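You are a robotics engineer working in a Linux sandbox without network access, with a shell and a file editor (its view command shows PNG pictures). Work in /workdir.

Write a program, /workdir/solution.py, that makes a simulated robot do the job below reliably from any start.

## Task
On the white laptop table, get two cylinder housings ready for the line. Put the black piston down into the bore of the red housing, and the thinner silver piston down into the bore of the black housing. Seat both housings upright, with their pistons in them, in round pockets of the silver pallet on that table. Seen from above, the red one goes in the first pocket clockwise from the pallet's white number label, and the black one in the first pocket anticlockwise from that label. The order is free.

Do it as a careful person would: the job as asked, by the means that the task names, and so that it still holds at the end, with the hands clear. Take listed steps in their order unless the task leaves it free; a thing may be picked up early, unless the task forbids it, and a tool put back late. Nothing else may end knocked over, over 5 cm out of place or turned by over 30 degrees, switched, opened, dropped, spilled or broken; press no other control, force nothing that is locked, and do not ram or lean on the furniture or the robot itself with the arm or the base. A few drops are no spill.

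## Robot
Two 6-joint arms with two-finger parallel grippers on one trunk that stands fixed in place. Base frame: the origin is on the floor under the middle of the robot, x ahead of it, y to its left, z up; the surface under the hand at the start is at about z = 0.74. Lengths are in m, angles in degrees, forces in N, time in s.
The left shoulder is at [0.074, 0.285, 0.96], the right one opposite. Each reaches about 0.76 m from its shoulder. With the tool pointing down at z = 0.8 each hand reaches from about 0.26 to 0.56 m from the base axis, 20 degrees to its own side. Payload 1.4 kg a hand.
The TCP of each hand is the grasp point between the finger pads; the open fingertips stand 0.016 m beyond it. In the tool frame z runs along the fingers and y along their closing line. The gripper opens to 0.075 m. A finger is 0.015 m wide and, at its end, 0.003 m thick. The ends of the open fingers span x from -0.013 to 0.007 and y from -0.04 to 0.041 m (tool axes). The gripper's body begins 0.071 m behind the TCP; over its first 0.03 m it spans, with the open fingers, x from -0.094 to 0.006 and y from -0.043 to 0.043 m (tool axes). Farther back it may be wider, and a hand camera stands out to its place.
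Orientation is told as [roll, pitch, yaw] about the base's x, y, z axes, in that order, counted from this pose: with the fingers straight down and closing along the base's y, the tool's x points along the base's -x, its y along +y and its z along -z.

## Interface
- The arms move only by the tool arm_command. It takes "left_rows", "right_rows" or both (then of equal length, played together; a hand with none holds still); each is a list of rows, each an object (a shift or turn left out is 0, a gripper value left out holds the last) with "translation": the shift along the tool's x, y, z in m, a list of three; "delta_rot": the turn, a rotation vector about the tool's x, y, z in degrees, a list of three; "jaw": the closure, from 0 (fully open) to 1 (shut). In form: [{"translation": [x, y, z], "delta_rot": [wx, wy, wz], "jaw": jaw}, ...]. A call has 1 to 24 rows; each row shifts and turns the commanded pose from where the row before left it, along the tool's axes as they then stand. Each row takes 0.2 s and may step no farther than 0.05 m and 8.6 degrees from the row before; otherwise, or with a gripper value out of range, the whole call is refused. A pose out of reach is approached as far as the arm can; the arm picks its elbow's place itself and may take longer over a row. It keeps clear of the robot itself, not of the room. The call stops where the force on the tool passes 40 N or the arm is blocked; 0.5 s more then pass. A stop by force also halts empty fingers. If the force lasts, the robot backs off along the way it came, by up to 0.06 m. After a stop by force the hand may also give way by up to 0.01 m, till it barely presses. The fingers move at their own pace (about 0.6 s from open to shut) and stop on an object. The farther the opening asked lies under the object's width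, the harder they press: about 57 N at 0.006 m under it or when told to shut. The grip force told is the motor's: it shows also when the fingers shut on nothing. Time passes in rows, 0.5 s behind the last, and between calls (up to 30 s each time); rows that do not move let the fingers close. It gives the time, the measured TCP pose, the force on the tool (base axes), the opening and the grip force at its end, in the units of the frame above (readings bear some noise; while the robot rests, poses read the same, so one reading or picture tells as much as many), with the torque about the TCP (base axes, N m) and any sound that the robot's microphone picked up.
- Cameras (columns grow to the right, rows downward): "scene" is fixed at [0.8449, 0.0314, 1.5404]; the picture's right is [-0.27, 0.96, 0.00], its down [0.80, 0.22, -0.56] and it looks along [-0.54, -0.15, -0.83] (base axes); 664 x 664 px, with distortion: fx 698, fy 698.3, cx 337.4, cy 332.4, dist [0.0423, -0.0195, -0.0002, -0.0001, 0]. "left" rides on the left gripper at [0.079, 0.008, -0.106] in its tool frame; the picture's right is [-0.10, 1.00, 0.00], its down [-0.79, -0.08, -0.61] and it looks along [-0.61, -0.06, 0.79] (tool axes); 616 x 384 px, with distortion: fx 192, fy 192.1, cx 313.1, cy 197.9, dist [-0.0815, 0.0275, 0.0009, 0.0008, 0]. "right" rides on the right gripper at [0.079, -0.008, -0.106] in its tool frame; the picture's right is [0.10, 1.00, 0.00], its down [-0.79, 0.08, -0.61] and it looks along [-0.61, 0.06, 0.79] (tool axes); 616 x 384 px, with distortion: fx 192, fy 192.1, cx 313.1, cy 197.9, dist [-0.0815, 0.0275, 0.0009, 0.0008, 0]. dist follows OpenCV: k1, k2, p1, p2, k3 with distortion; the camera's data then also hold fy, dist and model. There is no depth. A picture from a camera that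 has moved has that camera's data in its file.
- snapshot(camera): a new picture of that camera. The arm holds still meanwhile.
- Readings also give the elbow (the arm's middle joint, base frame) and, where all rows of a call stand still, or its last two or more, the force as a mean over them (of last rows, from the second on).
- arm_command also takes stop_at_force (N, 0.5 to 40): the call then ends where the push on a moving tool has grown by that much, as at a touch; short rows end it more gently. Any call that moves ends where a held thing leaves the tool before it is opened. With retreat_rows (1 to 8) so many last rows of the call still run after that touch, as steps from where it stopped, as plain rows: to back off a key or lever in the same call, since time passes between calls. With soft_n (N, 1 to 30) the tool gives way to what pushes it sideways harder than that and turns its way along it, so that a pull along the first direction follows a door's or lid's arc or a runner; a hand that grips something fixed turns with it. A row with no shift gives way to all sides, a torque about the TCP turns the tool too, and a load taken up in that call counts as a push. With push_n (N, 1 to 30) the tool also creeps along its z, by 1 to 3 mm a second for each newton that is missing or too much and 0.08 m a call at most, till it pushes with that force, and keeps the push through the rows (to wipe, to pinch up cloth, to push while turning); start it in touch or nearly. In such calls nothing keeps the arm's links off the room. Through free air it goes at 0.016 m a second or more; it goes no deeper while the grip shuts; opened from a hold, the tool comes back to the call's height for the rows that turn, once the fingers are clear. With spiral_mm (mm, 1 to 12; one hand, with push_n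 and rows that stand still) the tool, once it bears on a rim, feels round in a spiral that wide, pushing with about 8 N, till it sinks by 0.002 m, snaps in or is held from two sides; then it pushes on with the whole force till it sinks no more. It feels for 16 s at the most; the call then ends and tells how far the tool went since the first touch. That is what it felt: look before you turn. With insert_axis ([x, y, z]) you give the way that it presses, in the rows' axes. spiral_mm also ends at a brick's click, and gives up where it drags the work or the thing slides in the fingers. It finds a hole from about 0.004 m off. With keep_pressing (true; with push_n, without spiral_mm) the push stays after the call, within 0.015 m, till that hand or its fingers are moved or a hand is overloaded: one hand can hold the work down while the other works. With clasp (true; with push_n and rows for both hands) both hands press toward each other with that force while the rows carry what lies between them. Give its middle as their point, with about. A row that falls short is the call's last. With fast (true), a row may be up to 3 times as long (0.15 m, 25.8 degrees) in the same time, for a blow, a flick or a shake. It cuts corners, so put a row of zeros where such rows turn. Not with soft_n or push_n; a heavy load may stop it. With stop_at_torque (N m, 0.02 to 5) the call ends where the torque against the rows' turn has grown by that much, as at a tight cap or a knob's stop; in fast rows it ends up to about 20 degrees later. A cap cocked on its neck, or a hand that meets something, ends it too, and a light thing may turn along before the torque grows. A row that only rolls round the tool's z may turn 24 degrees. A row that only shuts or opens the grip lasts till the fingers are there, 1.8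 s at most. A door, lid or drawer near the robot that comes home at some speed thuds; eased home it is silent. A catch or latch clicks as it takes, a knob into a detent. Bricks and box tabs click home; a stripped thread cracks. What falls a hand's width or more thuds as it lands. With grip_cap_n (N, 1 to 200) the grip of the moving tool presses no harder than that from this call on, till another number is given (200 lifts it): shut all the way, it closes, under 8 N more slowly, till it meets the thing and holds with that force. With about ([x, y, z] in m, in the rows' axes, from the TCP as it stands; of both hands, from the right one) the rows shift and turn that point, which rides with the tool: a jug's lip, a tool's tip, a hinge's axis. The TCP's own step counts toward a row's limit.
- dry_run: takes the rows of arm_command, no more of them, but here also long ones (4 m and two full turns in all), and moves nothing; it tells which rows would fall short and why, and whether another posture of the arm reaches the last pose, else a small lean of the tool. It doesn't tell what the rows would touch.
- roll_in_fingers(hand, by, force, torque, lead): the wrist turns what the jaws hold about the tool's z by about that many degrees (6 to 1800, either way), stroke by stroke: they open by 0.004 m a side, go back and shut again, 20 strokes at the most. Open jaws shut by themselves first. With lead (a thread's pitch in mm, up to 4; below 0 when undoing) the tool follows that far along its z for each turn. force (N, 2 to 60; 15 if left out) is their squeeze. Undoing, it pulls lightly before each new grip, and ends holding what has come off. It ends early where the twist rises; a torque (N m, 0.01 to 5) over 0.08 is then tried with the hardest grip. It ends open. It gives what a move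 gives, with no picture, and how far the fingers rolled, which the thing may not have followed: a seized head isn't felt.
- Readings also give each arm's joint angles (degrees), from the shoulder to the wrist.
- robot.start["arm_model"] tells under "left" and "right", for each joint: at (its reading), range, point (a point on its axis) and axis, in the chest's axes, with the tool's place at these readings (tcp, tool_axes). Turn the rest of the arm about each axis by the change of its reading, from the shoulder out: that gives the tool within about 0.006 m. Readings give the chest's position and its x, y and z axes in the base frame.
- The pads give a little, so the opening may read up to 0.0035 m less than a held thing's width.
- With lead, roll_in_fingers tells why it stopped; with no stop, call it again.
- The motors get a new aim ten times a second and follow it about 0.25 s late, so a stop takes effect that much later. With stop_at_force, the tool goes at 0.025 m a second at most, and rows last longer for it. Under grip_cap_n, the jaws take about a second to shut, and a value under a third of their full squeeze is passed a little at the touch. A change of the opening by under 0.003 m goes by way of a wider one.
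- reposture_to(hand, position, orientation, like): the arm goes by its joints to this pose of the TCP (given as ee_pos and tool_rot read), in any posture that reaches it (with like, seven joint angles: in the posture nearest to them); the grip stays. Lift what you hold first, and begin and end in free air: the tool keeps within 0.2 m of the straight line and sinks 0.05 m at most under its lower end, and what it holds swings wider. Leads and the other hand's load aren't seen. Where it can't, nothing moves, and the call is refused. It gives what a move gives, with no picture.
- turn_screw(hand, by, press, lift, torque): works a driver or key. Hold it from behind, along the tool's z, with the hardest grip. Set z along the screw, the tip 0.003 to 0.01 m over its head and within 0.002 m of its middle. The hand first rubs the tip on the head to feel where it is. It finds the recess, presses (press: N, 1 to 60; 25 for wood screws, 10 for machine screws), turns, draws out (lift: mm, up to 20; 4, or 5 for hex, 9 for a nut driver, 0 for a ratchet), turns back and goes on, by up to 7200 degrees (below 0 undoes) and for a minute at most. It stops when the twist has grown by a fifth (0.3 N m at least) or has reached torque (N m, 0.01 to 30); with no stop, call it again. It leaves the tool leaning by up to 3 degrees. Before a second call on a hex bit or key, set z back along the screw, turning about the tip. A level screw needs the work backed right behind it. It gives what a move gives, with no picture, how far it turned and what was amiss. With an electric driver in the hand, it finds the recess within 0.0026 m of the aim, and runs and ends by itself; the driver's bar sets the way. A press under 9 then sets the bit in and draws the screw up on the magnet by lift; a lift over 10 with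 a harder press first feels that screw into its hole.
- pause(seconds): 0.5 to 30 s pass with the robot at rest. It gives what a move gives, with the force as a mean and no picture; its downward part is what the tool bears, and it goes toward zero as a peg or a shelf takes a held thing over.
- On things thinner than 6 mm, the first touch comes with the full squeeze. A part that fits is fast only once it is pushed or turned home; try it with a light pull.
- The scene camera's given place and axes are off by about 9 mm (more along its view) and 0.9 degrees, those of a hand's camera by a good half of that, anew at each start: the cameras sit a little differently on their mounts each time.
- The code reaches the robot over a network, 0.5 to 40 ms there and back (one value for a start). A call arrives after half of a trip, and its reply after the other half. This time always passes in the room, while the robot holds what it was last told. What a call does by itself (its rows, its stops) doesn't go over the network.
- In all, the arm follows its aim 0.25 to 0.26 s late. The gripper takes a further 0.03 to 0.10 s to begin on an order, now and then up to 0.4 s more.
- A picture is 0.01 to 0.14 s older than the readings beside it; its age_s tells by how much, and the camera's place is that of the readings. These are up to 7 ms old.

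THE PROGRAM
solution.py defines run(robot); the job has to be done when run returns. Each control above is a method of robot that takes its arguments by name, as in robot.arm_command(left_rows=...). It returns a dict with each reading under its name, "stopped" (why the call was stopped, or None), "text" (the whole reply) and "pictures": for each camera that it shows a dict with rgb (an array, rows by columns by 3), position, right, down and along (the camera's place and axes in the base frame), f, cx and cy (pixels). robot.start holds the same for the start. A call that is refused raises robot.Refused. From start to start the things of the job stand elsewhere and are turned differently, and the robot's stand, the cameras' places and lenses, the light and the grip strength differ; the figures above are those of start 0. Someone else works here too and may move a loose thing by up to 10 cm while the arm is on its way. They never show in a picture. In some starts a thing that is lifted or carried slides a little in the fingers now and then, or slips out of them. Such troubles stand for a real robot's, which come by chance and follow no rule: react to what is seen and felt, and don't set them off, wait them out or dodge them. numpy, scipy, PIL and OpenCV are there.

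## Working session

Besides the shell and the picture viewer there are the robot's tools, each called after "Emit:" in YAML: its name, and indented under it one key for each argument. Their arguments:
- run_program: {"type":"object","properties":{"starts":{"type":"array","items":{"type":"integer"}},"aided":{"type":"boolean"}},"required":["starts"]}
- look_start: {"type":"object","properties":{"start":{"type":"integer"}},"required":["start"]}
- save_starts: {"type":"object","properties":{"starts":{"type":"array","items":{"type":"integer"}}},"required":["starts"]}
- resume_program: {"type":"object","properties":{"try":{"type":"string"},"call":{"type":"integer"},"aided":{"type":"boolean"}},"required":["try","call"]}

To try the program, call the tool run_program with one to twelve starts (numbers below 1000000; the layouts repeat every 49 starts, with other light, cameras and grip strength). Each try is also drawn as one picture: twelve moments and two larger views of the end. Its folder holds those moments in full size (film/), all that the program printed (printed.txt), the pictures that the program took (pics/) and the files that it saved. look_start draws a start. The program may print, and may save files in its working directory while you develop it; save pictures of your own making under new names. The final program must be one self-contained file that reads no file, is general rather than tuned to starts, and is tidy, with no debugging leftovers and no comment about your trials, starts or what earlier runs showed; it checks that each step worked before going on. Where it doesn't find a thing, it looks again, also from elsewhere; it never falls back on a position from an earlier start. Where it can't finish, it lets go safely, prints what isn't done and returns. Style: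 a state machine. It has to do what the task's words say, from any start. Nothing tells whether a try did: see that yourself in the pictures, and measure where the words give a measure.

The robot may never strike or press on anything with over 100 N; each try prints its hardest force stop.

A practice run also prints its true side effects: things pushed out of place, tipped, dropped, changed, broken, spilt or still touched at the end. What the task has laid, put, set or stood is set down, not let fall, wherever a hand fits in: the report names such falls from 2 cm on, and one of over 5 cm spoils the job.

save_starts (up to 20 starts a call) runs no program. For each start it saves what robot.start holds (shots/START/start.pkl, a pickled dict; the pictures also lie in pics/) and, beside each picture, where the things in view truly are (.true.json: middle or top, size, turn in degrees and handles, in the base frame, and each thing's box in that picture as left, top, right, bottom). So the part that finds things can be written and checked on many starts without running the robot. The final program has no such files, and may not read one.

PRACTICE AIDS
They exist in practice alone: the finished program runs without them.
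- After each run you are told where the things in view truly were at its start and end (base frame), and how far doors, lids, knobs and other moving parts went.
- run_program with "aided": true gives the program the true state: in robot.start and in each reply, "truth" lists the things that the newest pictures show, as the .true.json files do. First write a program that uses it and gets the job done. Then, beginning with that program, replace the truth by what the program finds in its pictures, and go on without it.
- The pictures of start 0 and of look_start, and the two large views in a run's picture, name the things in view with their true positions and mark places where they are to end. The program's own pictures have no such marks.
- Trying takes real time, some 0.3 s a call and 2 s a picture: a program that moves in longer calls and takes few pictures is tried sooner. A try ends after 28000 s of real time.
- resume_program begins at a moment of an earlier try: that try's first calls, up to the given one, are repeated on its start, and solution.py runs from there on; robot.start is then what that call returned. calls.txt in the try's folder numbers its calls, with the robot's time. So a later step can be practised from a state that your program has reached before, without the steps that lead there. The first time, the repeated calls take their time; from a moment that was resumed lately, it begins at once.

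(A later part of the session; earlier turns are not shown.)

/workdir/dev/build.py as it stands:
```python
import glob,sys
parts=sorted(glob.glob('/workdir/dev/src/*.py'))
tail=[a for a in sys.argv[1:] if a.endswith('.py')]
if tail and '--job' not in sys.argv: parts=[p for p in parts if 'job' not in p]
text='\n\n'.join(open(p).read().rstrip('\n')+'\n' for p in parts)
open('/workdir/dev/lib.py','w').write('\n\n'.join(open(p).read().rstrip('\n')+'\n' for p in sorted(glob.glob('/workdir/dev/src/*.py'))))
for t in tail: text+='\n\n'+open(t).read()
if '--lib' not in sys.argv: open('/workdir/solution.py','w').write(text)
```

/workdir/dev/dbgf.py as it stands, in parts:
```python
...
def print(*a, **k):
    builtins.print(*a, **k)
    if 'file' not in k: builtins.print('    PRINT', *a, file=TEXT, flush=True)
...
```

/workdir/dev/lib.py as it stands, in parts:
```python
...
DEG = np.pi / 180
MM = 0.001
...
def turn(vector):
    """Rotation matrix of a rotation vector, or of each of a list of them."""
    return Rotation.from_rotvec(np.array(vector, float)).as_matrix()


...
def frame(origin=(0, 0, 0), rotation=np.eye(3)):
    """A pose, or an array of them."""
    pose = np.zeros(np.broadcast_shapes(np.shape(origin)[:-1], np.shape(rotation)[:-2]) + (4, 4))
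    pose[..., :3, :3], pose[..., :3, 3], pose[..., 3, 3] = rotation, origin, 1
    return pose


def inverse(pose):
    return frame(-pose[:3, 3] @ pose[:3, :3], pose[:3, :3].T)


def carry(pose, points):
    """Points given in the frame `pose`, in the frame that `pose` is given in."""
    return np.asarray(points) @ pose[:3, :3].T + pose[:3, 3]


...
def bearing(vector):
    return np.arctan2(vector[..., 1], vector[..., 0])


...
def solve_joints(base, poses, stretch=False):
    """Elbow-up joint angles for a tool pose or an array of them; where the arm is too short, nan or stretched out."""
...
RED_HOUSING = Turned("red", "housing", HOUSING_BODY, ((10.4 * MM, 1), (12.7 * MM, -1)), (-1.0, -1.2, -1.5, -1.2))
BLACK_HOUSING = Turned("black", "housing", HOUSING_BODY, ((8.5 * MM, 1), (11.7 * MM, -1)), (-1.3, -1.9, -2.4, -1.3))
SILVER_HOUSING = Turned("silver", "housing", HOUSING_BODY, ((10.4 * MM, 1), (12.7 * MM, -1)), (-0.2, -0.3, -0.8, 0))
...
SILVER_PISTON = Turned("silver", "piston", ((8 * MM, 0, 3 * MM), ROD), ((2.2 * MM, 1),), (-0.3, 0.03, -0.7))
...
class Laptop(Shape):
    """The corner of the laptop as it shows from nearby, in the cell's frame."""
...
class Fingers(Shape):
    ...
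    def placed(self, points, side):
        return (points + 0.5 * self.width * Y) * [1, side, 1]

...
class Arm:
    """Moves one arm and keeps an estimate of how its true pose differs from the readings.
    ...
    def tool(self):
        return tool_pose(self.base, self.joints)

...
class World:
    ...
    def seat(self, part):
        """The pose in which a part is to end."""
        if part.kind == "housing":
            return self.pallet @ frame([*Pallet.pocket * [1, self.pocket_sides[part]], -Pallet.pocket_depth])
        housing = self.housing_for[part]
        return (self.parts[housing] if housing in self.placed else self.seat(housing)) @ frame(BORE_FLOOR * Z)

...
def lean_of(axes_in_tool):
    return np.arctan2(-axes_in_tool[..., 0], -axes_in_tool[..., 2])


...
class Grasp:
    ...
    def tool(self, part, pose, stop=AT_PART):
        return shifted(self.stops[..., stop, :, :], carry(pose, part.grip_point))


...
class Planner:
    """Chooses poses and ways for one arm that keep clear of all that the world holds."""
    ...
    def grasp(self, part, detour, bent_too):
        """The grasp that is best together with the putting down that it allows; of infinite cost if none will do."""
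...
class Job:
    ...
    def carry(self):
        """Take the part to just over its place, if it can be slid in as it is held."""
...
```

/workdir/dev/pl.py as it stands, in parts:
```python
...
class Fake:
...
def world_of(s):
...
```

Emit:
run_program:
  starts: [159,160,161,162,163,164,165,166,167,168,169,170]
  aided: true

```text
start 159: the program ran to its end; ended at 288 s after 140 calls; force stops 0; side effects: none; picture: runs/028_start159/film.png
truly, at the start (base frame, m): large piston middle [0.648, -0.264, 0.752], turned 23.0 degrees; housing red top [0.574, -0.338, 0.743], turned 12.0 degrees; small piston middle [0.561, -0.239, 0.752], turned 180.0 degrees; housing black top [0.459, -0.113, 0.76], turned -149.0 degrees; large-bore housing middle [0.574, -0.338, 0.752], turned 2.0 degrees; fourth pocket of pallet 04 top [0.414, 0.03, 0.777], turned 135.0 degrees; small-bore housing middle [0.464, -0.121, 0.76], turned -149.0 degrees; second pocket of pallet 04 top [0.335, -0.048, 0.777], turned 135.0 degrees; network plug tab middle [0.379, -0.285, 0.765], turned to -0.0 degrees (shut 0.0, open 18.0); network plug middle [0.379, -0.285, 0.754], turned -137.0 degrees; carrier pallet middle [0.398, -0.033, 0.76], turned 135.0 degrees; laptop middle [0.263, -0.448, 0.752], turned -137.0 degrees; laptop lid middle [0.394, -0.588, 0.869], turned to 125.1 degrees (shut 0.0, open 135.0); large-bore housing middle [0.552, -0.41, 0.752], turned 135.0 degrees; network lead middle [0.549, -0.116, 0.745]
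truly, at the end (base frame, m): large piston middle [0.416, 0.032, 0.792], turned 62.0 degrees; housing red top [0.416, 0.033, 0.78], turned 60.0 degrees; small piston middle [0.335, -0.043, 0.792], turned -138.0 degrees; housing black top [0.335, -0.043, 0.78], turned -36.0 degrees; large-bore housing middle [0.416, 0.033, 0.789], turned 50.0 degrees; fourth pocket of pallet 04 top [0.417, 0.033, 0.777], turned 133.0 degrees; small-bore housing middle [0.335, -0.043, 0.789], turned 58.0 degrees; second pocket of pallet 04 top [0.336, -0.043, 0.777], turned 133.0 degrees; laptop lid middle [0.394, -0.588, 0.869], turned to 125.1 degrees (shut 0.0, open 135.0); laptop middle [0.263, -0.448, 0.752], turned -137.0 degrees; network plug tab middle [0.379, -0.285, 0.765], turned to -0.0 degrees (shut 0.0, open 18.0); network plug middle [0.379, -0.285, 0.754], turned -137.0 degrees
truly, parts that move: network plug tab turns from 0 (shut) to 18 (open) degrees: -0 at the start, -0 to -0 on the way, -0 at the end; laptop lid turns from 0 (shut) to 135 (open) degrees: 125.1 at the start, 125.1 to 125.1 on the way, 125.1 at the end; air pressure knob turns from 0 (shut) to 240 (open) degrees: 180 at the start, 180 to 180 on the way, 180 at the end
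Done: both housings are in their pockets, each with its piston.

start 160: the program ran to its end; ended at 246 s after 135 calls; force stops 0; side effects: none; picture: runs/028_start160/film.png
truly, at the start (base frame, m): large piston middle [0.665, -0.218, 0.752], turned 80.0 degrees; housing red top [0.606, -0.366, 0.743], turned 146.0 degrees; small piston middle [0.546, -0.392, 0.752], turned -152.0 degrees; housing black top [0.52, -0.346, 0.743], turned -142.0 degrees; large-bore housing middle [0.606, -0.366, 0.752], turned 136.0 degrees; fourth pocket of pallet 04 top [0.39, -0.13, 0.777], turned -13.0 degrees; small-bore housing middle [0.52, -0.346, 0.752], turned -48.0 degrees; second pocket of pallet 04 top [0.415, -0.022, 0.777], turned -13.0 degrees; network plug tab middle [0.344, -0.321, 0.765], turned to -0.0 degrees (shut 0.0, open 18.0); carrier pallet middle [0.369, -0.068, 0.76], turned -13.0 degrees; network plug middle [0.344, -0.32, 0.754], turned -137.0 degrees; laptop middle [0.228, -0.484, 0.752], turned -137.0 degrees; laptop lid middle [0.358, -0.624, 0.869], turned to 125.1 degrees (shut 0.0, open 135.0); network lead middle [0.514, -0.152, 0.745]; large-bore housing middle [0.516, -0.445, 0.752], turned 135.0 degrees
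truly, at the end (base frame, m): large piston middle [0.388, -0.131, 0.792], turned 100.0 degrees; housing red top [0.389, -0.13, 0.78], turned 178.0 degrees; small piston middle [0.414, -0.022, 0.792], turned -103.0 degrees; housing black top [0.414, -0.022, 0.78], turned -100.0 degrees; large-bore housing middle [0.389, -0.13, 0.789], turned 168.0 degrees; fourth pocket of pallet 04 top [0.39, -0.13, 0.777], turned -13.0 degrees; small-bore housing middle [0.414, -0.022, 0.789], turned -6.0 degrees; second pocket of pallet 04 top [0.415, -0.022, 0.777], turned -13.0 degrees; laptop lid middle [0.358, -0.624, 0.869], turned to 125.1 degrees (shut 0.0, open 135.0); laptop middle [0.228, -0.484, 0.752], turned -137.0 degrees; network plug tab middle [0.344, -0.321, 0.765], turned to -0.0 degrees (shut 0.0, open 18.0); network plug middle [0.344, -0.32, 0.754], turned -137.0 degrees
truly, parts that move: network plug tab turns from 0 (shut) to 18 (open) degrees: -0 at the start, -0 to -0 on the way, -0 at the end; laptop lid turns from 0 (shut) to 135 (open) degrees: 125.1 at the start, 125.1 to 125.1 on the way, 125.1 at the end; air pressure knob turns from 0 (shut) to 240 (open) degrees: 180 at the start, 180 to 180 on the way, 180 at the end
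Done: both housings are in their pockets, each with its piston.

start 161: the program ran to its end; ended at 272 s after 159 calls; force stops 0; side effects: none; picture: runs/028_start161/film.png
truly, at the start (base frame, m): large piston middle [0.656, -0.337, 0.752], turned 42.0 degrees; housing red top [0.699, -0.248, 0.743], turned -151.0 degrees; small piston middle [0.461, -0.345, 0.752], turned 99.0 degrees; housing black top [0.525, -0.177, 0.743], turned -62.0 degrees; large-bore housing middle [0.699, -0.248, 0.752], turned -161.0 degrees; fourth pocket of pallet 04 top [0.385, -0.025, 0.777], turned 142.0 degrees; small-bore housing middle [0.525, -0.177, 0.752], turned 32.0 degrees; second pocket of pallet 04 top [0.316, -0.112, 0.777], turned 142.0 degrees; carrier pallet middle [0.377, -0.09, 0.76], turned 142.0 degrees; network plug tab middle [0.379, -0.285, 0.765], turned to -0.0 degrees (shut 0.0, open 18.0); network plug middle [0.379, -0.285, 0.754], turned -137.0 degrees; laptop middle [0.263, -0.448, 0.752], turned -137.0 degrees; laptop lid middle [0.394, -0.588, 0.869], turned to 125.1 degrees (shut 0.0, open 135.0); network lead middle [0.549, -0.116, 0.745]; large-bore housing middle [0.552, -0.41, 0.752], turned 135.0 degrees
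truly, at the end (base frame, m): large piston middle [0.385, -0.025, 0.792], turned 81.0 degrees; housing red top [0.384, -0.025, 0.78], turned -146.0 degrees; small piston middle [0.316, -0.112, 0.792], turned 151.0 degrees; housing black top [0.316, -0.112, 0.78], turned -40.0 degrees; large-bore housing middle [0.384, -0.025, 0.789], turned -156.0 degrees; fourth pocket of pallet 04 top [0.385, -0.025, 0.777], turned 142.0 degrees; small-bore housing middle [0.316, -0.112, 0.789], turned 54.0 degrees; second pocket of pallet 04 top [0.316, -0.112, 0.777], turned 142.0 degrees; laptop lid middle [0.394, -0.588, 0.869], turned to 125.1 degrees (shut 0.0, open 135.0); laptop middle [0.263, -0.448, 0.752], turned -137.0 degrees; network plug tab middle [0.379, -0.285, 0.765], turned to -0.0 degrees (shut 0.0, open 18.0); network plug middle [0.379, -0.285, 0.754], turned -137.0 degrees
truly, parts that move: network plug tab turns from 0 (shut) to 18 (open) degrees: -0 at the start, -0 to -0 on the way, -0 at the end; laptop lid turns from 0 (shut) to 135 (open) degrees: 125.1 at the start, 125.1 to 125.1 on the way, 125.1 at the end; air pressure knob turns from 0 (shut) to 240 (open) degrees: 180 at the start, 180 to 180 on the way, 180 at the end
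Done: both housings are in their pockets, each with its piston.

start 162: the program ran to its end; ended at 373 s after 158 calls; force stops 0; side effects: none; picture: runs/028_start162/film.png
truly, at the start (base frame, m): large piston middle [0.557, -0.174, 0.752], turned -127.0 degrees; housing red top [0.663, -0.219, 0.743], turned 17.0 degrees; small piston middle [0.597, -0.378, 0.752], turned 112.0 degrees; housing black top [0.377, -0.137, 0.76], turned -53.0 degrees; large-bore housing middle [0.663, -0.219, 0.752], turned 7.0 degrees; fourth pocket of pallet 04 top [0.479, 0.162, 0.777], turned 112.0 degrees; small-bore housing middle [0.385, -0.132, 0.76], turned -53.0 degrees; second pocket of pallet 04 top [0.376, 0.119, 0.777], turned 112.0 degrees; network plug tab middle [0.379, -0.215, 0.765], turned to -0.0 degrees (shut 0.0, open 18.0); network plug middle [0.379, -0.214, 0.754], turned -137.0 degrees; laptop middle [0.263, -0.378, 0.752], turned -137.0 degrees; large-bore housing middle [0.552, -0.339, 0.752], turned 135.0 degrees; carrier pallet middle [0.44, 0.109, 0.76], turned 112.0 degrees; network lead middle [0.549, -0.046, 0.745]; laptop lid middle [0.394, -0.518, 0.869], turned to 125.1 degrees (shut 0.0, open 135.0)
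truly, at the end (base frame, m): large piston middle [0.484, 0.166, 0.792], turned -99.0 degrees; housing red top [0.484, 0.166, 0.78], turned 74.0 degrees; small piston middle [0.382, 0.121, 0.792], turned -128.0 degrees; housing black top [0.382, 0.121, 0.78], turned 144.0 degrees; large-bore housing middle [0.484, 0.166, 0.789], turned 64.0 degrees; fourth pocket of pallet 04 top [0.484, 0.166, 0.777], turned 114.0 degrees; small-bore housing middle [0.382, 0.121, 0.789], turned -122.0 degrees; second pocket of pallet 04 top [0.383, 0.121, 0.777], turned 114.0 degrees; laptop lid middle [0.394, -0.518, 0.869], turned to 125.1 degrees (shut 0.0, open 135.0); laptop middle [0.263, -0.378, 0.752], turned -137.0 degrees; network plug tab middle [0.379, -0.215, 0.765], turned to -0.0 degrees (shut 0.0, open 18.0); network plug middle [0.379, -0.214, 0.754], turned -137.0 degrees
truly, parts that move: network plug tab turns from 0 (shut) to 18 (open) degrees: -0 at the start, -0 to -0 on the way, -0 at the end; laptop lid turns from 0 (shut) to 135 (open) degrees: 125.1 at the start, 125.1 to 125.1 on the way, 125.1 at the end; air pressure knob turns from 0 (shut) to 240 (open) degrees: 180 at the start, 180 to 180 on the way, 180 at the end
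Done: both housings are in their pockets, each with its piston.

start 163: the program ran to its end; ended at 266 s after 155 calls; force stops 0; side effects: none; picture: runs/028_start163/film.png
truly, at the start (base frame, m): large piston middle [0.619, -0.306, 0.752], turned -139.0 degrees; housing red top [0.602, -0.226, 0.743], turned -127.0 degrees; small piston middle [0.5, -0.332, 0.752], turned 22.0 degrees; housing black top [0.491, -0.238, 0.743], turned -146.0 degrees; large-bore housing middle [0.602, -0.226, 0.752], turned -137.0 degrees; fourth pocket of pallet 04 top [0.433, -0.056, 0.777], turned 48.0 degrees; small-bore housing middle [0.491, -0.238, 0.752], turned -52.0 degrees; second pocket of pallet 04 top [0.351, 0.018, 0.777], turned 48.0 degrees; network plug tab middle [0.344, -0.321, 0.765], turned to -0.0 degrees (shut 0.0, open 18.0); network plug middle [0.344, -0.32, 0.754], turned -137.0 degrees; carrier pallet middle [0.369, -0.044, 0.76], turned 48.0 degrees; laptop middle [0.228, -0.484, 0.752], turned -137.0 degrees; large-bore housing middle [0.516, -0.445, 0.752], turned 135.0 degrees; network lead middle [0.514, -0.152, 0.745]; laptop lid middle [0.358, -0.624, 0.869], turned to 125.1 degrees (shut 0.0, open 135.0)
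truly, at the end (base frame, m): large piston middle [0.434, -0.057, 0.792], turned -113.0 degrees; housing red top [0.433, -0.056, 0.78], turned -101.0 degrees; small piston middle [0.351, 0.019, 0.792], turned 81.0 degrees; housing black top [0.351, 0.019, 0.78], turned -155.0 degrees; large-bore housing middle [0.433, -0.056, 0.789], turned -111.0 degrees; fourth pocket of pallet 04 top [0.434, -0.056, 0.777], turned 48.0 degrees; small-bore housing middle [0.351, 0.019, 0.789], turned -61.0 degrees; second pocket of pallet 04 top [0.352, 0.019, 0.777], turned 48.0 degrees; laptop lid middle [0.358, -0.624, 0.869], turned to 125.1 degrees (shut 0.0, open 135.0); laptop middle [0.228, -0.484, 0.752], turned -137.0 degrees; network plug tab middle [0.344, -0.321, 0.765], turned to -0.0 degrees (shut 0.0, open 18.0); network plug middle [0.344, -0.32, 0.754], turned -137.0 degrees
truly, parts that move: network plug tab turns from 0 (shut) to 18 (open) degrees: -0 at the start, -0 to -0 on the way, -0 at the end; laptop lid turns from 0 (shut) to 135 (open) degrees: 125.1 at the start, 125.1 to 125.1 on the way, 125.1 at the end; air pressure knob turns from 0 (shut) to 240 (open) degrees: 180 at the start, 180 to 180 on the way, 180 at the end
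Done: both housings are in their pockets, each with its piston.

start 164: the program ran to its end; ended at 692 s after 269 calls; force stops 0; side effects: none; picture: runs/028_start164/film.png
truly, at the start (base frame, m): large piston middle [0.618, -0.303, 0.752], turned 169.0 degrees; housing red top [0.524, -0.284, 0.743], turned 147.0 degrees; small piston middle [0.477, -0.419, 0.752], turned -40.0 degrees; housing black top [0.464, -0.256, 0.743], turned -4.0 degrees; large-bore housing middle [0.524, -0.284, 0.752], turned 137.0 degrees; fourth pocket of pallet 04 top [0.343, -0.027, 0.777], turned -93.0 degrees; small-bore housing middle [0.464, -0.256, 0.752], turned 90.0 degrees; second pocket of pallet 04 top [0.453, -0.033, 0.777], turned -93.0 degrees; carrier pallet middle [0.4, 0.004, 0.76], turned -93.0 degrees; network plug tab middle [0.344, -0.25, 0.765], turned to -0.0 degrees (shut 0.0, open 18.0); network plug middle [0.344, -0.25, 0.754], turned -137.0 degrees; laptop middle [0.228, -0.413, 0.752], turned -137.0 degrees; laptop lid middle [0.358, -0.553, 0.869], turned to 125.1 degrees (shut 0.0, open 135.0); network lead middle [0.514, -0.081, 0.745]; large-bore housing middle [0.516, -0.375, 0.752], turned 135.0 degrees
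truly, at the end (base frame, m): large piston middle [0.341, -0.027, 0.792], turned -146.0 degrees; housing red top [0.342, -0.026, 0.78], turned -169.0 degrees; small piston middle [0.43, -0.5, 0.752], turned -36.0 degrees; housing black top [0.454, -0.033, 0.78], turned 24.0 degrees; large-bore housing middle [0.342, -0.026, 0.789], turned -179.0 degrees; fourth pocket of pallet 04 top [0.343, -0.027, 0.777], turned -93.0 degrees; small-bore housing middle [0.454, -0.033, 0.789], turned 118.0 degrees; second pocket of pallet 04 top [0.453, -0.033, 0.777], turned -93.0 degrees; laptop lid middle [0.358, -0.553, 0.869], turned to 125.1 degrees (shut 0.0, open 135.0); laptop middle [0.228, -0.413, 0.752], turned -137.0 degrees; network plug tab middle [0.344, -0.25, 0.765], turned to -0.0 degrees (shut 0.0, open 18.0); network plug middle [0.344, -0.25, 0.754], turned -137.0 degrees
truly, parts that move: network plug tab turns from 0 (shut) to 18 (open) degrees: -0 at the start, -0 to -0 on the way, -0 at the end; laptop lid turns from 0 (shut) to 135 (open) degrees: 125.1 at the start, 125.1 to 125.1 on the way, 125.1 at the end; air pressure knob turns from 0 (shut) to 240 (open) degrees: 180 at the start, 180 to 180 on the way, 180 at the end
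Not done: the silver piston is not in its place.

start 165: the program ran to its end; ended at 343 s after 157 calls; force stops 0; side effects: none; picture: runs/028_start165/film.png
truly, at the start (base frame, m): large piston middle [0.626, -0.19, 0.752], turned -130.0 degrees; housing red top [0.608, -0.253, 0.743], turned -1.0 degrees; small piston middle [0.433, -0.387, 0.752], turned 5.0 degrees; housing black top [0.372, -0.251, 0.743], turned 87.0 degrees; large-bore housing middle [0.608, -0.253, 0.752], turned -11.0 degrees; fourth pocket of pallet 04 top [0.375, -0.122, 0.777], turned 10.0 degrees; small-bore housing middle [0.372, -0.251, 0.752], turned -179.0 degrees; second pocket of pallet 04 top [0.356, -0.013, 0.777], turned 10.0 degrees; network plug tab middle [0.308, -0.285, 0.765], turned to -0.0 degrees (shut 0.0, open 18.0); network plug middle [0.309, -0.285, 0.754], turned -137.0 degrees; large-bore housing middle [0.481, -0.41, 0.752], turned 135.0 degrees; laptop lid middle [0.323, -0.588, 0.869], turned to 125.1 degrees (shut 0.0, open 135.0); laptop middle [0.192, -0.448, 0.752], turned -137.0 degrees; network lead middle [0.479, -0.116, 0.745]; carrier pallet middle [0.332, -0.073, 0.76], turned 10.0 degrees; charging lead middle [0.334, -0.689, 0.745]
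truly, at the end (base frame, m): large piston middle [0.375, -0.121, 0.792], turned -109.0 degrees; housing red top [0.374, -0.122, 0.78], turned 23.0 degrees; small piston middle [0.355, -0.013, 0.792], turned 85.0 degrees; housing black top [0.355, -0.013, 0.78], turned 145.0 degrees; large-bore housing middle [0.374, -0.122, 0.789], turned 13.0 degrees; fourth pocket of pallet 04 top [0.375, -0.122, 0.777], turned 10.0 degrees; small-bore housing middle [0.355, -0.013, 0.789], turned -121.0 degrees; second pocket of pallet 04 top [0.356, -0.013, 0.777], turned 10.0 degrees; laptop lid middle [0.323, -0.588, 0.869], turned to 125.1 degrees (shut 0.0, open 135.0); laptop middle [0.192, -0.448, 0.752], turned -137.0 degrees; network plug middle [0.309, -0.285, 0.754], turned -137.0 degrees; large-bore housing middle [0.481, -0.41, 0.752], turned 135.0 degrees
truly, parts that move: network plug tab turns from 0 (shut) to 18 (open) degrees: -0 at the start, -0 to -0 on the way, -0 at the end; laptop lid turns from 0 (shut) to 135 (open) degrees: 125.1 at the start, 125.1 to 125.1 on the way, 125.1 at the end; air pressure knob turns from 0 (shut) to 240 (open) degrees: 180 at the start, 180 to 180 on the way, 180 at the end
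Done: both housings are in their pockets, each with its piston.

start 166: the program ran to its end; ended at 286 s after 168 calls; force stops 0; side effects: none; picture: runs/028_start166/film.png
truly, at the start (base frame, m): large piston middle [0.708, -0.111, 0.752], turned -32.0 degrees; housing red top [0.589, -0.226, 0.743], turned 47.0 degrees; small piston middle [0.566, -0.32, 0.752], turned -136.0 degrees; housing black top [0.653, -0.263, 0.743], turned 96.0 degrees; large-bore housing middle [0.589, -0.226, 0.752], turned 37.0 degrees; fourth pocket of pallet 04 top [0.491, -0.006, 0.777], turned 35.0 degrees; small-bore housing middle [0.653, -0.263, 0.752], turned -170.0 degrees; second pocket of pallet 04 top [0.428, 0.086, 0.777], turned 35.0 degrees; network plug tab middle [0.414, -0.25, 0.765], turned to -0.0 degrees (shut 0.0, open 18.0); carrier pallet middle [0.431, 0.021, 0.76], turned 35.0 degrees; network plug middle [0.415, -0.25, 0.754], turned -137.0 degrees; laptop middle [0.298, -0.413, 0.752], turned -137.0 degrees; laptop lid middle [0.429, -0.553, 0.869], turned to 125.1 degrees (shut 0.0, open 135.0); large-bore housing middle [0.587, -0.375, 0.752], turned 135.0 degrees; network lead middle [0.585, -0.081, 0.745]
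truly, at the end (base frame, m): large piston middle [0.493, -0.001, 0.792], turned -14.0 degrees; housing red top [0.493, -0.001, 0.78], turned 71.0 degrees; small piston middle [0.438, 0.096, 0.792], turned -92.0 degrees; housing black top [0.438, 0.095, 0.78], turned 127.0 degrees; large-bore housing middle [0.493, -0.001, 0.789], turned 61.0 degrees; fourth pocket of pallet 04 top [0.494, -0.001, 0.777], turned 30.0 degrees; small-bore housing middle [0.438, 0.095, 0.789], turned -139.0 degrees; second pocket of pallet 04 top [0.438, 0.095, 0.777], turned 30.0 degrees; laptop lid middle [0.429, -0.553, 0.869], turned to 125.1 degrees (shut 0.0, open 135.0); laptop middle [0.298, -0.413, 0.752], turned -137.0 degrees; network plug tab middle [0.414, -0.25, 0.765], turned to -0.0 degrees (shut 0.0, open 18.0); network plug middle [0.415, -0.25, 0.754], turned -137.0 degrees
truly, parts that move: network plug tab turns from 0 (shut) to 18 (open) degrees: -0 at the start, -0 to -0 on the way, -0 at the end; laptop lid turns from 0 (shut) to 135 (open) degrees: 125.1 at the start, 125.1 to 125.1 on the way, 125.1 at the end; air pressure knob turns from 0 (shut) to 240 (open) degrees: 180 at the start, 180 to 180 on the way, 180 at the end
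Done: both housings are in their pockets, each with its piston.

start 167: the program ran to its end; ended at 232 s after 128 calls; force stops 0; side effects: none; picture: runs/028_start167/film.png
truly, at the start (base frame, m): large piston middle [0.564, -0.272, 0.752], turned 21.0 degrees; housing red top [0.629, -0.158, 0.743], turned 103.0 degrees; small piston middle [0.455, -0.298, 0.752], turned 140.0 degrees; housing black top [0.416, -0.124, 0.743], turned -118.0 degrees; large-bore housing middle [0.629, -0.158, 0.752], turned 93.0 degrees; fourth pocket of pallet 04 top [0.328, 0.034, 0.777], turned 149.0 degrees; small-bore housing middle [0.416, -0.124, 0.752], turned -24.0 degrees; second pocket of pallet 04 top [0.271, -0.061, 0.777], turned 149.0 degrees; network plug tab middle [0.308, -0.215, 0.765], turned to -0.0 degrees (shut 0.0, open 18.0); carrier pallet middle [0.328, -0.031, 0.76], turned 149.0 degrees; network plug middle [0.309, -0.214, 0.754], turned -137.0 degrees; large-bore housing middle [0.481, -0.339, 0.752], turned 135.0 degrees; laptop lid middle [0.323, -0.518, 0.869], turned to 125.1 degrees (shut 0.0, open 135.0); laptop middle [0.192, -0.378, 0.752], turned -137.0 degrees; network lead middle [0.479, -0.045, 0.745]; paper sheet middle [0.721, -0.3, 0.74]
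truly, at the end (base frame, m): large piston middle [0.326, 0.034, 0.792], turned 77.0 degrees; housing red top [0.327, 0.034, 0.78], turned 138.0 degrees; small piston middle [0.27, -0.061, 0.792], turned -145.0 degrees; housing black top [0.27, -0.061, 0.78], turned -47.0 degrees; large-bore housing middle [0.327, 0.034, 0.789], turned 128.0 degrees; fourth pocket of pallet 04 top [0.328, 0.035, 0.777], turned 149.0 degrees; small-bore housing middle [0.27, -0.061, 0.789], turned 47.0 degrees; second pocket of pallet 04 top [0.271, -0.061, 0.777], turned 149.0 degrees; laptop lid middle [0.323, -0.518, 0.869], turned to 125.1 degrees (shut 0.0, open 135.0); laptop middle [0.192, -0.378, 0.752], turned -137.0 degrees; network plug tab middle [0.308, -0.215, 0.765], turned to -0.0 degrees (shut 0.0, open 18.0); network plug middle [0.309, -0.214, 0.754], turned -137.0 degrees; large-bore housing middle [0.481, -0.339, 0.752], turned 135.0 degrees
truly, parts that move: network plug tab turns from 0 (shut) to 18 (open) degrees: -0 at the start, -0 to -0 on the way, -0 at the end; laptop lid turns from 0 (shut) to 135 (open) degrees: 125.1 at the start, 125.1 to 125.1 on the way, 125.1 at the end; air pressure knob turns from 0 (shut) to 240 (open) degrees: 180 at the start, 180 to 180 on the way, 180 at the end
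Done: both housings are in their pockets, each with its piston.

start 168: the program ran to its end; ended at 269 s after 160 calls; force stops 0; side effects: none; picture: runs/028_start168/film.png
truly, at the start (base frame, m): large piston middle [0.695, -0.196, 0.752], turned 26.0 degrees; housing red top [0.635, -0.264, 0.743], turned 110.0 degrees; small piston middle [0.485, -0.28, 0.752], turned 26.0 degrees; housing black top [0.418, -0.258, 0.743], turned 121.0 degrees; large-bore housing middle [0.635, -0.264, 0.752], turned 100.0 degrees; fourth pocket of pallet 04 top [0.369, 0.028, 0.777], turned -106.0 degrees; small-bore housing middle [0.418, -0.258, 0.752], turned -145.0 degrees; second pocket of pallet 04 top [0.476, -0.002, 0.777], turned -106.0 degrees; carrier pallet middle [0.432, 0.046, 0.76], turned -106.0 degrees; network plug tab middle [0.344, -0.25, 0.765], turned to -0.0 degrees (shut 0.0, open 18.0); network plug middle [0.344, -0.25, 0.754], turned -137.0 degrees; laptop middle [0.228, -0.413, 0.752], turned -137.0 degrees; laptop lid middle [0.358, -0.553, 0.869], turned to 125.1 degrees (shut 0.0, open 135.0); network lead middle [0.514, -0.081, 0.745]; large-bore housing middle [0.516, -0.375, 0.752], turned 135.0 degrees
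truly, at the end (base frame, m): large piston middle [0.371, 0.027, 0.792], turned 62.0 degrees; housing red top [0.372, 0.027, 0.78], turned 150.0 degrees; small piston middle [0.479, 0.001, 0.792], turned 49.0 degrees; housing black top [0.479, 0.001, 0.78], turned 148.0 degrees; large-bore housing middle [0.372, 0.027, 0.789], turned 140.0 degrees; fourth pocket of pallet 04 top [0.372, 0.028, 0.777], turned -104.0 degrees; small-bore housing middle [0.479, 0.001, 0.789], turned -118.0 degrees; second pocket of pallet 04 top [0.48, 0.001, 0.777], turned -104.0 degrees; laptop lid middle [0.358, -0.553, 0.869], turned to 125.1 degrees (shut 0.0, open 135.0); laptop middle [0.228, -0.413, 0.752], turned -137.0 degrees; network plug tab middle [0.344, -0.25, 0.765], turned to -0.0 degrees (shut 0.0, open 18.0); network plug middle [0.344, -0.25, 0.754], turned -137.0 degrees
truly, parts that move: network plug tab turns from 0 (shut) to 18 (open) degrees: -0 at the start, -0 to -0 on the way, -0 at the end; laptop lid turns from 0 (shut) to 135 (open) degrees: 125.1 at the start, 125.1 to 125.1 on the way, 125.1 at the end; air pressure knob turns from 0 (shut) to 240 (open) degrees: 180 at the start, 180 to 180 on the way, 180 at the end
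Done: both housings are in their pockets, each with its piston.

start 169: the program ran to its end; ended at 243 s after 134 calls; force stops 0; side effects: none; picture: runs/028_start169/film.png
truly, at the start (base frame, m): large piston middle [0.576, -0.152, 0.752], turned 97.0 degrees; housing red top [0.513, -0.32, 0.743], turned -126.0 degrees; small piston middle [0.447, -0.346, 0.752], turned -133.0 degrees; housing black top [0.373, -0.25, 0.743], turned 172.0 degrees; large-bore housing middle [0.513, -0.32, 0.752], turned -136.0 degrees; fourth pocket of pallet 04 top [0.255, 0.019, 0.777], turned -174.0 degrees; small-bore housing middle [0.373, -0.25, 0.752], turned -94.0 degrees; second pocket of pallet 04 top [0.267, -0.091, 0.777], turned -174.0 degrees; network plug tab middle [0.308, -0.285, 0.765], turned to -0.0 degrees (shut 0.0, open 18.0); network plug middle [0.309, -0.285, 0.754], turned -137.0 degrees; laptop middle [0.192, -0.448, 0.752], turned -137.0 degrees; laptop lid middle [0.323, -0.588, 0.869], turned to 125.1 degrees (shut 0.0, open 135.0); large-bore housing middle [0.481, -0.41, 0.752], turned 135.0 degrees; carrier pallet middle [0.295, -0.033, 0.76], turned -174.0 degrees; network lead middle [0.479, -0.116, 0.745]; air shut-off valve middle [0.727, 0.55, 0.853], turned to 90.0 degrees (shut 0.0, open 90.0)
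truly, at the end (base frame, m): large piston middle [0.255, 0.019, 0.792], turned 167.0 degrees; housing red top [0.255, 0.018, 0.78], turned -49.0 degrees; small piston middle [0.267, -0.092, 0.792], turned -59.0 degrees; housing black top [0.267, -0.092, 0.78], turned -109.0 degrees; large-bore housing middle [0.255, 0.018, 0.789], turned -59.0 degrees; fourth pocket of pallet 04 top [0.255, 0.019, 0.777], turned -174.0 degrees; small-bore housing middle [0.267, -0.092, 0.789], turned -15.0 degrees; second pocket of pallet 04 top [0.267, -0.091, 0.777], turned -174.0 degrees; laptop lid middle [0.323, -0.588, 0.869], turned to 125.1 degrees (shut 0.0, open 135.0); laptop middle [0.192, -0.448, 0.752], turned -137.0 degrees; network plug middle [0.309, -0.285, 0.754], turned -137.0 degrees; large-bore housing middle [0.481, -0.41, 0.752], turned 135.0 degrees
truly, parts that move: network plug tab turns from 0 (shut) to 18 (open) degrees: -0 at the start, -0 to -0 on the way, -0 at the end; laptop lid turns from 0 (shut) to 135 (open) degrees: 125.1 at the start, 125.1 to 125.1 on the way, 125.1 at the end; air shut-off valve turns from 0 (shut) to 90 (open) degrees: 90 at the start, 90 to 90 on the way, 90 at the end; emergency stop slides from 0 (shut) to 7 (open) mm: 0 at the start, 0 to 0 on the way, 0 at the end; main switch turns from 0 (shut) to 90 (open) degrees: 90 at the start, 90 to 90 on the way, 90 at the end; colour check key slides from 0 (shut) to 4 (open) mm: -0 at the start, -0 to -0 on the way, -0 at the end; air pressure knob turns from 0 (shut) to 240 (open) degrees: 180 at the start, 180 to 180 on the way, 180 at the end
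Done: both housings are in their pockets, each with its piston.

start 170: the program ran to its end; ended at 278 s after 163 calls; force stops 0; side effects: none; picture: runs/028_start170/film.png
truly, at the start (base frame, m): large piston middle [0.697, -0.144, 0.752], turned -151.0 degrees; housing red top [0.552, -0.227, 0.743], turned -44.0 degrees; small piston middle [0.472, -0.335, 0.752], turned -95.0 degrees; housing black top [0.491, -0.135, 0.743], turned 122.0 degrees; large-bore housing middle [0.552, -0.227, 0.752], turned -54.0 degrees; fourth pocket of pallet 04 top [0.384, -0.048, 0.777], turned -39.0 degrees; small-bore housing middle [0.491, -0.135, 0.752], turned -144.0 degrees; second pocket of pallet 04 top [0.454, 0.038, 0.777], turned -39.0 degrees; network plug tab middle [0.344, -0.25, 0.765], turned to -0.0 degrees (shut 0.0, open 18.0); network plug middle [0.344, -0.25, 0.754], turned -137.0 degrees; carrier pallet middle [0.393, 0.017, 0.76], turned -39.0 degrees; laptop middle [0.228, -0.413, 0.752], turned -137.0 degrees; large-bore housing middle [0.516, -0.375, 0.752], turned 135.0 degrees; network lead middle [0.514, -0.081, 0.745]; laptop lid middle [0.358, -0.553, 0.869], turned to 125.1 degrees (shut 0.0, open 135.0)
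truly, at the end (base frame, m): large piston middle [0.386, -0.049, 0.792], turned -130.0 degrees; housing red top [0.386, -0.048, 0.78], turned -16.0 degrees; small piston middle [0.455, 0.039, 0.792], turned 3.0 degrees; housing black top [0.454, 0.039, 0.78], turned 148.0 degrees; large-bore housing middle [0.386, -0.048, 0.789], turned -26.0 degrees; fourth pocket of pallet 04 top [0.386, -0.047, 0.777], turned -39.0 degrees; small-bore housing middle [0.454, 0.039, 0.789], turned -118.0 degrees; second pocket of pallet 04 top [0.455, 0.039, 0.777], turned -39.0 degrees; laptop lid middle [0.358, -0.553, 0.869], turned to 125.1 degrees (shut 0.0, open 135.0); laptop middle [0.228, -0.413, 0.752], turned -137.0 degrees; network plug tab middle [0.344, -0.25, 0.765], turned to -0.0 degrees (shut 0.0, open 18.0); network plug middle [0.344, -0.25, 0.754], turned -137.0 degrees
truly, parts that move: network plug tab turns from 0 (shut) to 18 (open) degrees: -0 at the start, -0 to -0 on the way, -0 at the end; laptop lid turns from 0 (shut) to 135 (open) degrees: 125.1 at the start, 125.1 to 125.1 on the way, 125.1 at the end; air pressure knob turns from 0 (shut) to 240 (open) degrees: 180 at the start, 180 to 180 on the way, 180 at the end
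Done: both housings are in their pockets, each with its piston.
```

```bash
cd /workdir/dev; cp -r src bak/src_028; python build.py; grep -n "class Cell" -A48 src/30_shapes.py; cat src/10_kinematics.py; ls -t *.py | head -12; cat lidm.py | head -30
```

```text
183:class Cell(Shape):
184-    """The fixed furniture, in a frame on the table under the end of the laptop's hinge.
185-
186-    x runs along the hinge away from the laptop, y toward the front of the keyboard.
187-    """
188-    faint = 5.0
189-    table = np.array([[-570, -404], [410, -370], [385, 435], [-595, 401]]) * MM
190-    paper = np.array([[111, -298], [407, -288], [400, -77], [104, -87]]) * MM
191-    laptop = np.array([[-370, -12], [0, -12], [0, 250], [-370, 250]]) * MM
192-    laptop_height, table_thickness = 24 * MM, 28 * MM
193-    lead = np.array([[35, 162], [100, 167], [190, 182], [250, 187], [310, 181], [370, 159], [430, 118]]) * MM
194-    work_middle = np.array([180, 130, 0]) * MM
195-
196-    @classmethod
197-    def outline(cls, eye):
198-        laptop = polygon(cls.laptop, 5 * MM, 1)
199-        laptop = laptop[laptop[:, 1] > cls.laptop[0, 1] + MM]
200-        laptop[:, 2] = cls.laptop_height * (np.sum((eye - laptop[:, :3]) * laptop[:, 6:9], 1) < 0)
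201-        table = polygon(cls.table, 8 * MM, -1)
202-        table = table[table[:, 0] > -0.1]
203-        underside = table[np.sum((eye - table[:, :3]) * table[:, 6:9], 1) > 0.1]
204-        underside[:, 2], underside[:, 9] = -cls.table_thickness, 0
205-        return np.vstack([laptop, table, underside, polygon(cls.paper, 5 * MM, -1)])
206-
207-
208-class Laptop(Shape):
209-    """The corner of the laptop as it shows from nearby, in the cell's frame."""
210-    faint = 10.0
211-    lid = frame(29 * MM * Z, turn(125 * DEG * X))       # y runs up the lid, z out of its back
212-    lid_faces = np.array([-5, 7]) * MM
213-    screen = np.array([[-15, 200, -3], [-15, 20, -3], [-120, 20, -3]]) * MM
214-
215-    @classmethod
216-    def outline(cls, eye):
217-        beside, _, behind = carry(inverse(cls.lid), eye)
218-        lid = [line((0, 0.01, z), (0, 0.2, z), 40, out * Z if beside > 0 else X, 1)
219-               for z, out in zip(cls.lid_faces, (-1, 1)) if (beside > 0) != ((behind - z) * out > 0)]
220-        if behind < -0.01:
221-            lid += [line(*cls.screen[:2], 36, X, -1), line(*cls.screen[1:], 24, -Y, -1)]
222-        rear, z = Cell.laptop[0, 1], MM if beside > 0 else Cell.laptop_height
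223-        base = [line((0, rear + 4 * MM, z), (0, 0.13, z), 30, -Z if beside > 0 else X, 1)]
224-        if beside > 0.02 and eye[1] > 0:
225-            base.append(line((0, rear, 3 * MM), (0, rear, 21 * MM), 8, -Y, 1))
226-        return np.vstack([placed_outline(cls.lid, edges) for edges in lid] + base)
227-
228-
229-class Pallet(Shape):
230-    """The pallet's top face; its x axis points at the number label."""
231-    top_z = 0.781
# ---------------------------------------------------------------- kinematics
# Joints are counted as on the right arm: swing, shoulder, elbow, wrist pitch, wrist yaw, roll.

SHOULDER_OUT, SHOULDER_Z = 0.02, 0.96
UPPER_ARM = 0.264
FOREARM = np.array([0.245, 0.0, 0.06])
WRIST_LINK = 0.074
TCP_FROM_WRIST = np.array([0.044, 0.0, 0.1663])
TOOL_AT_HOME = turn(90 * DEG * Y)
TOOL_DOWN = np.diag([-1.0, 1.0, -1.0])
JOINT_LOW = np.array([-140, -85, 28, -86, -80, -116]) * DEG
JOINT_HIGH = np.array([140, 115, 170, 86, 80, 116]) * DEG
# The last stretch before each limit, and the cost of using it up. A straight elbow is weak along the arm.
JOINT_ZONE = np.array([15, 15, 32, 18, 15, 15]) * DEG
JOINT_COST = np.array([3, 3, 6, 3, 3, 2])


def turns(axis, angles):
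    """Rotation matrices about a coordinate axis, for any array of angles."""
    skew = np.cross(np.eye(3), axis)
    angles = np.asarray(angles)[..., None, None]
    return np.eye(3) + np.sin(angles) * skew + (1 - np.cos(angles)) * (skew @ skew)


def link_frames(base, joints):
    """(origin, axes) of the six joints and of the tool; joints may be an array of postures."""
    swing, shoulder, elbow, pitch, yaw, roll = np.moveaxis(joints, -1, 0)
    steps = [(np.zeros(3), Z, swing), (SHOULDER_OUT * X, Y, shoulder), (UPPER_ARM * Z, Y, elbow - 90 * DEG),
             (FOREARM, Y, pitch), (WRIST_LINK * X, -Z, yaw), (np.zeros(3), X, roll)]
    origin, axes, links = base, np.eye(3), []
    for offset, axis, angle in steps:
        origin = origin + axes @ offset
        axes = axes @ turns(axis, angle)
        links.append((origin, axes))
    axes = axes @ TOOL_AT_HOME
    return links + [(origin + axes @ TCP_FROM_WRIST, axes)]


def tool_pose(base, joints):
    return frame(*link_frames(base, joints)[-1])


def jacobian(base, joints, point):
    """Shift and turn of a point that rides with the tool, per unit turn of each joint."""
    links = link_frames(base, joints)
    axes = [rotation @ axis for (_, rotation), axis in zip(links, (Z, Y, Y, Y, -Z, X))]
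    return np.array([np.r_[np.cross(axis, point - origin), axis] for (origin, _), axis in zip(links, axes)]).T


def solve_joints(base, poses, stretch=False):
    """Elbow-up joint angles for a tool pose or an array of them; where the arm is too short, nan or stretched out."""
    rotation = poses[..., :3, :3]
    wrist = poses[..., :3, 3] - rotation @ TCP_FROM_WRIST - base
    swing = np.arctan2(wrist[..., 1], wrist[..., 0])
    rest = turns(Z, -swing) @ rotation @ TOOL_AT_HOME.T
    slope = np.arctan2(-rest[..., 2, 0], rest[..., 0, 0])
    yaw = -np.arcsin(np.clip(rest[..., 1, 0], -1, 1))
    roll = np.arctan2(-rest[..., 1, 2], rest[..., 1, 1])
    out = length(wrist[..., :2]) - SHOULDER_OUT - WRIST_LINK * np.cos(slope)
    up = wrist[..., 2] + WRIST_LINK * np.sin(slope)
    forearm = length(FOREARM)
    cosine = (out ** 2 + up ** 2 - UPPER_ARM ** 2 - forearm ** 2) / (2 * UPPER_ARM * forearm)
    bend = np.arccos(np.clip(cosine, -1, 1) if stretch else np.where(np.abs(cosine) <= 1, cosine, np.nan))
    shoulder = np.arctan2(out, up) - np.arctan2(forearm * np.sin(bend), UPPER_ARM + forearm * np.cos(bend))
    elbow = bend + np.arctan2(FOREARM[2], FOREARM[0])
    return np.stack([swing, shoulder, elbow, slope - shoulder - elbow + 90 * DEG, yaw, roll], -1)


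def joint_strain(joints):
    """Cost of a posture for coming near the joints' limits; infinite where it is out of reach."""
    room = np.nan_to_num(np.minimum(joints - JOINT_LOW, JOINT_HIGH - joints), nan=-1.0)
    return np.where(room.min(-1) > 0, (1 - room / JOINT_ZONE).clip(0) ** 2 @ JOINT_COST, np.inf)


def tool_axes(azimuth, lean, roll):
    """Tool pointing down, rolled about its fingers, then leant so that they point toward `azimuth`."""
    return turns(Z, azimuth) @ turns(Y, -np.asarray(lean)) @ TOOL_DOWN @ turns(Z, roll)
lib.py
n3.py
n2.py
n1.py
g16.py
g15.py
dbgf.py
push.py
g14.py
g13.py
g12.py
shove.py
from viz import *
import sys
for run in sys.argv[1:]:
    last=None
    for e in looks(run):
        t=tr(e,'laptop lid')
        if t:
            if last and t['now']!=last[0]: print(run,'lid',last,'->',t['now'],e['n'],e['state'],e['part'],e['t'])
            last=(t['now'],e['n'],e['state'],e['t'])
```

```bash
cd /workdir/dev; python build.py --lib; cat > q1.py <<'EOF'
from pl import *
np.set_printoptions(precision=1,suppress=True,linewidth=200)
import sys
cases=[(5,None),(38,None),(17,(-96,-83)),(17,(-60,-30)),(46,(-100,-130)),(43,(-90,-40))][int(sys.argv[1])::2]
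for s,at in cases:
    W=world_of(s);R=Fake(s);arms=[Arm(R,'right'),Arm(R,'left')];p=SILVER_PISTON
    if at: W.parts[p]=frame(carry(W.cell,[at[0]*MM,at[1]*MM,0]))
    for h in (RED_HOUSING,BLACK_HOUSING): W.parts[h]=W.seat(h);W.placed.add(h)
    print(s,'cell origin',W.cell[:3,3]/MM,round(bearing(W.cell[:3,0])/DEG),'piston',W.parts[p][:3,3]/MM,carry(inverse(W.cell),W.parts[p][:3,3])/MM,'silver housing',carry(inverse(W.cell),W.parts[SILVER_HOUSING][:3,3])/MM)
    for ang in (125,110,95,80,65,50,30):
        Laptop.lid=frame(29*MM*Z,turn(ang*DEG*X));o=f'  {ang}'
        for A in arms:
            g=Planner(A,W).grasp(p,6,False)
            o+=f' | {A.side} {g.cost:.1f}'
            if np.isfinite(g.cost):
                T=g.tool(p,W.parts[p]);o+=f' lean {lean_of(T[2,:3])/DEG:.0f} skew {np.arcsin(T[2,1])/DEG:.0f} q {solve_joints(A.base,T)/DEG}'
        print(o,flush=True)
EOF
(OMP_NUM_THREADS=1 python q1.py 0 > o0.txt & OMP_NUM_THREADS=1 python q1.py 1 > o1.txt; wait); cat o0.txt o1.txt
```

```text
5 cell origin [ 479.3 -408.8  740. ] 43 piston [ 484. -460.  740.] [-31.5 -40.6   0. ] silver housing [ 52.4 -50.4   0. ]
  125 | right inf | left inf
  110 | right inf | left inf
  95 | right inf | left inf
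  80 | right inf | left inf
  65 | right inf | left inf
  50 | right inf | left inf
  30 | right inf | left inf
17 cell origin [ 444.3 -373.8  740. ] 43 piston [ 430.7 -500.   740. ] [-96. -83.   0.] silver housing [ 51.6 -49.8   0. ]
  125 | right inf | left inf
  110 | right inf | left inf
  95 | right inf | left inf
  80 | right inf | left inf
  65 | right inf | left inf
  50 | right inf | left inf
  30 | right 6.1 lean 45 skew 25 q [-42.9  59.   73.5  59.7 -49.  -72.6] | left inf
46 cell origin [ 479.3 -408.8  740. ] 43 piston [ 494.8 -572.1  740. ] [-100. -130.    0.] silver housing [ 52.4 -50.4   0. ]
  125 | right inf | left inf
  110 | right inf | left inf
  95 | right inf | left inf
  80 | right inf | left inf
  65 | right inf | left inf
  50 | right inf | left inf
  30 | right 1.7 lean 35 skew 8 q [-39.7  60.8  63.2  45.4 -34.4 -57.9] | left infTraceback (most recent call last):
  File "/workdir/dev/q1.py", line 9, in <module>
    print(s,'cell origin',W.cell[:3,3]/MM,round(bearing(W.cell[:3,0])/DEG),'piston',W.parts[p][:3,3]/MM,carry(inverse(W.cell),W.parts[p][:3,3])/MM,'silver housing',carry(inverse(W.cell),W.parts[SILVER_HOUSING][:3,3])/MM)
                                                                                                                                                                                          ~~~~~~~^^^^^^^^^^^^^^^^
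KeyError: Turned(colour='silver', kind='housing', cylinders=((0.019899999999999998, 0, 0.025),), rings=((0.010400000000000001, 1), (0.0127, -1)), shades=(-0.2, -0.3, -0.8, 0), foot_sign=1, tilts=(22,))
```

```bash
cd /workdir/dev; sed -i 's/,.silver housing.,carry(inverse(W.cell),W.parts\[SILVER_HOUSING\]\[:3,3\])\/MM)/)/' q1.py; sed -i 's/^import sys/import sys\nWorld.lid_zone=lambda self: box(self.cell@Laptop.lid,(-370,-4,-14),(12,262,14))/' q1.py; (OMP_NUM_THREADS=1 python q1.py 0 > o0.txt & OMP_NUM_THREADS=1 python q1.py 1 > o1.txt; wait); cat o0.txt o1.txt
```

```text
5 cell origin [ 479.3 -408.8  740. ] 43 piston [ 484. -460.  740.] [-31.5 -40.6   0. ]
  125 | right inf | left inf
  110 | right inf | left inf
  95 | right inf | left inf
  80 | right 1.2 lean 20 skew 8 q [-23.9  56.   69.5  56.1 -21.4 -72.1] | left inf
  65 | right 0.6 lean 15 skew 0 q [-21.   48.6  83.2  39.7 -12.4 -55.4] | left inf
  50 | right 0.3 lean 25 skew 0 q [-23.8  42.5  96.3  23.  -17.4 -42.3] | left inf
  30 | right 0.2 lean 20 skew 0 q [-21.3  43.3  94.4  22.9  -4.9 -13.8] | left inf
17 cell origin [ 444.3 -373.8  740. ] 43 piston [ 430.7 -500.   740. ] [-96. -83.   0.]
  125 | right inf | left inf
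  110 | right inf | left inf
  95 | right 1.8 lean 35 skew 8 q [-37.1  53.3  77.8  58.8 -34.6 -93.3] | left inf
  80 | right 0.7 lean 25 skew 0 q [-32.1  37.9 104.5  21.8 -19.7 -50. ] | left inf
  65 | right 0.5 lean 35 skew 0 q [-35.7  35.5 112.2  11.1 -28.5 -50.9] | left inf
  50 | right 0.4 lean 35 skew 0 q [-35.   34.2 115.3   5.7 -25.5 -43. ] | left inf
  30 | right 0.3 lean 25 skew 0 q [-29.6  34.8 111.2   9.7  -6.4 -13.9] | left inf
46 cell origin [ 479.3 -408.8  740. ] 43 piston [ 494.8 -572.1  740. ] [-100. -130.    0.]
  125 | right inf | left inf
  110 | right inf | left inf
  95 | right 7.9 lean 20 skew 8 q [-35.6  64.8  51.9  54.4 -19.6 -42.6] | left inf
  80 | right 0.2 lean 30 skew 0 q [-35.5  50.4  83.1  22.2 -18.1 -34.5] | left inf
  65 | right 0.2 lean 30 skew 0 q [-34.9  49.4  85.4  18.9 -14.9 -27.4] | left inf
  50 | right 0.1 lean 30 skew 0 q [-33.5  48.   88.4  14.5  -7.7 -13.5] | left inf
  30 | right 0.0 lean 30 skew 0 q [-32.   47.6  89.4  13.    0.    0. ] | left inf
38 cell origin [721.7 229.7 740. ] 134 piston [790. 244. 740.] [-36.8 -59.3   0. ]
  125 | right inf | left inf
  110 | right inf | left inf
  95 | right inf | left inf
  80 | right inf | left inf
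  65 | right inf | left 23.7 lean 50 skew -45 q [ -0.3  85.4  37.1  -5.3   6.  -49.5]
  50 | right inf | left 22.8 lean 50 skew -45 q [ -0.3  85.4  37.1  -5.3   6.  -49.5]
  30 | right inf | left 16.3 lean 55 skew 35 q [-2.2 84.9 35.4 -0.4 19.6 51.4]
17 cell origin [ 444.3 -373.8  740. ] 43 piston [ 420.9 -436.7  740. ] [-60. -30.   0.]
  125 | right inf | left inf
  110 | right inf | left inf
  95 | right 10.7 lean 25 skew 25 q [-29.4  55.5  75.   65.2 -31.4 -70.5] | left inf
  80 | right 4.7 lean 40 skew 8 q [-32.5  47.8  89.8  55.2 -39.  -97.4] | left inf
  65 | right 3.5 lean 25 skew 8 q [ -25.    47.9   86.2   59.2  -22.7 -103.2] | left inf
  50 | right 2.2 lean -0 skew 0 q [-20.7  47.   87.5  45.5   0.   -0. ] | left inf
  30 | right 1.5 lean 5 skew 0 q [-21.7  42.4  95.3  37.4   1.1  13. ] | left inf
43 cell origin [ 479.3 -408.8  740. ] 43 piston [ 440.8 -499.5  740. ] [-90. -40.   0.]
  125 | right inf | left inf
  110 | right inf | left inf
  95 | right inf | left inf
  80 | right 1.4 lean 20 skew 8 q [-30.7  52.1  77.   55.1 -21.1 -79.5] | left inf
  65 | right 0.7 lean 20 skew 0 q [-30.1  43.8  92.4  37.5 -19.  -71.4] | left inf
  50 | right 0.4 lean 25 skew 0 q [-31.3  39.4 101.8  23.  -19.6 -49.9] | left inf
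  30 | right 0.2 lean 20 skew 0 q [-28.6  39.4 101.5  20.4  -7.3 -20.7] | left inf
```

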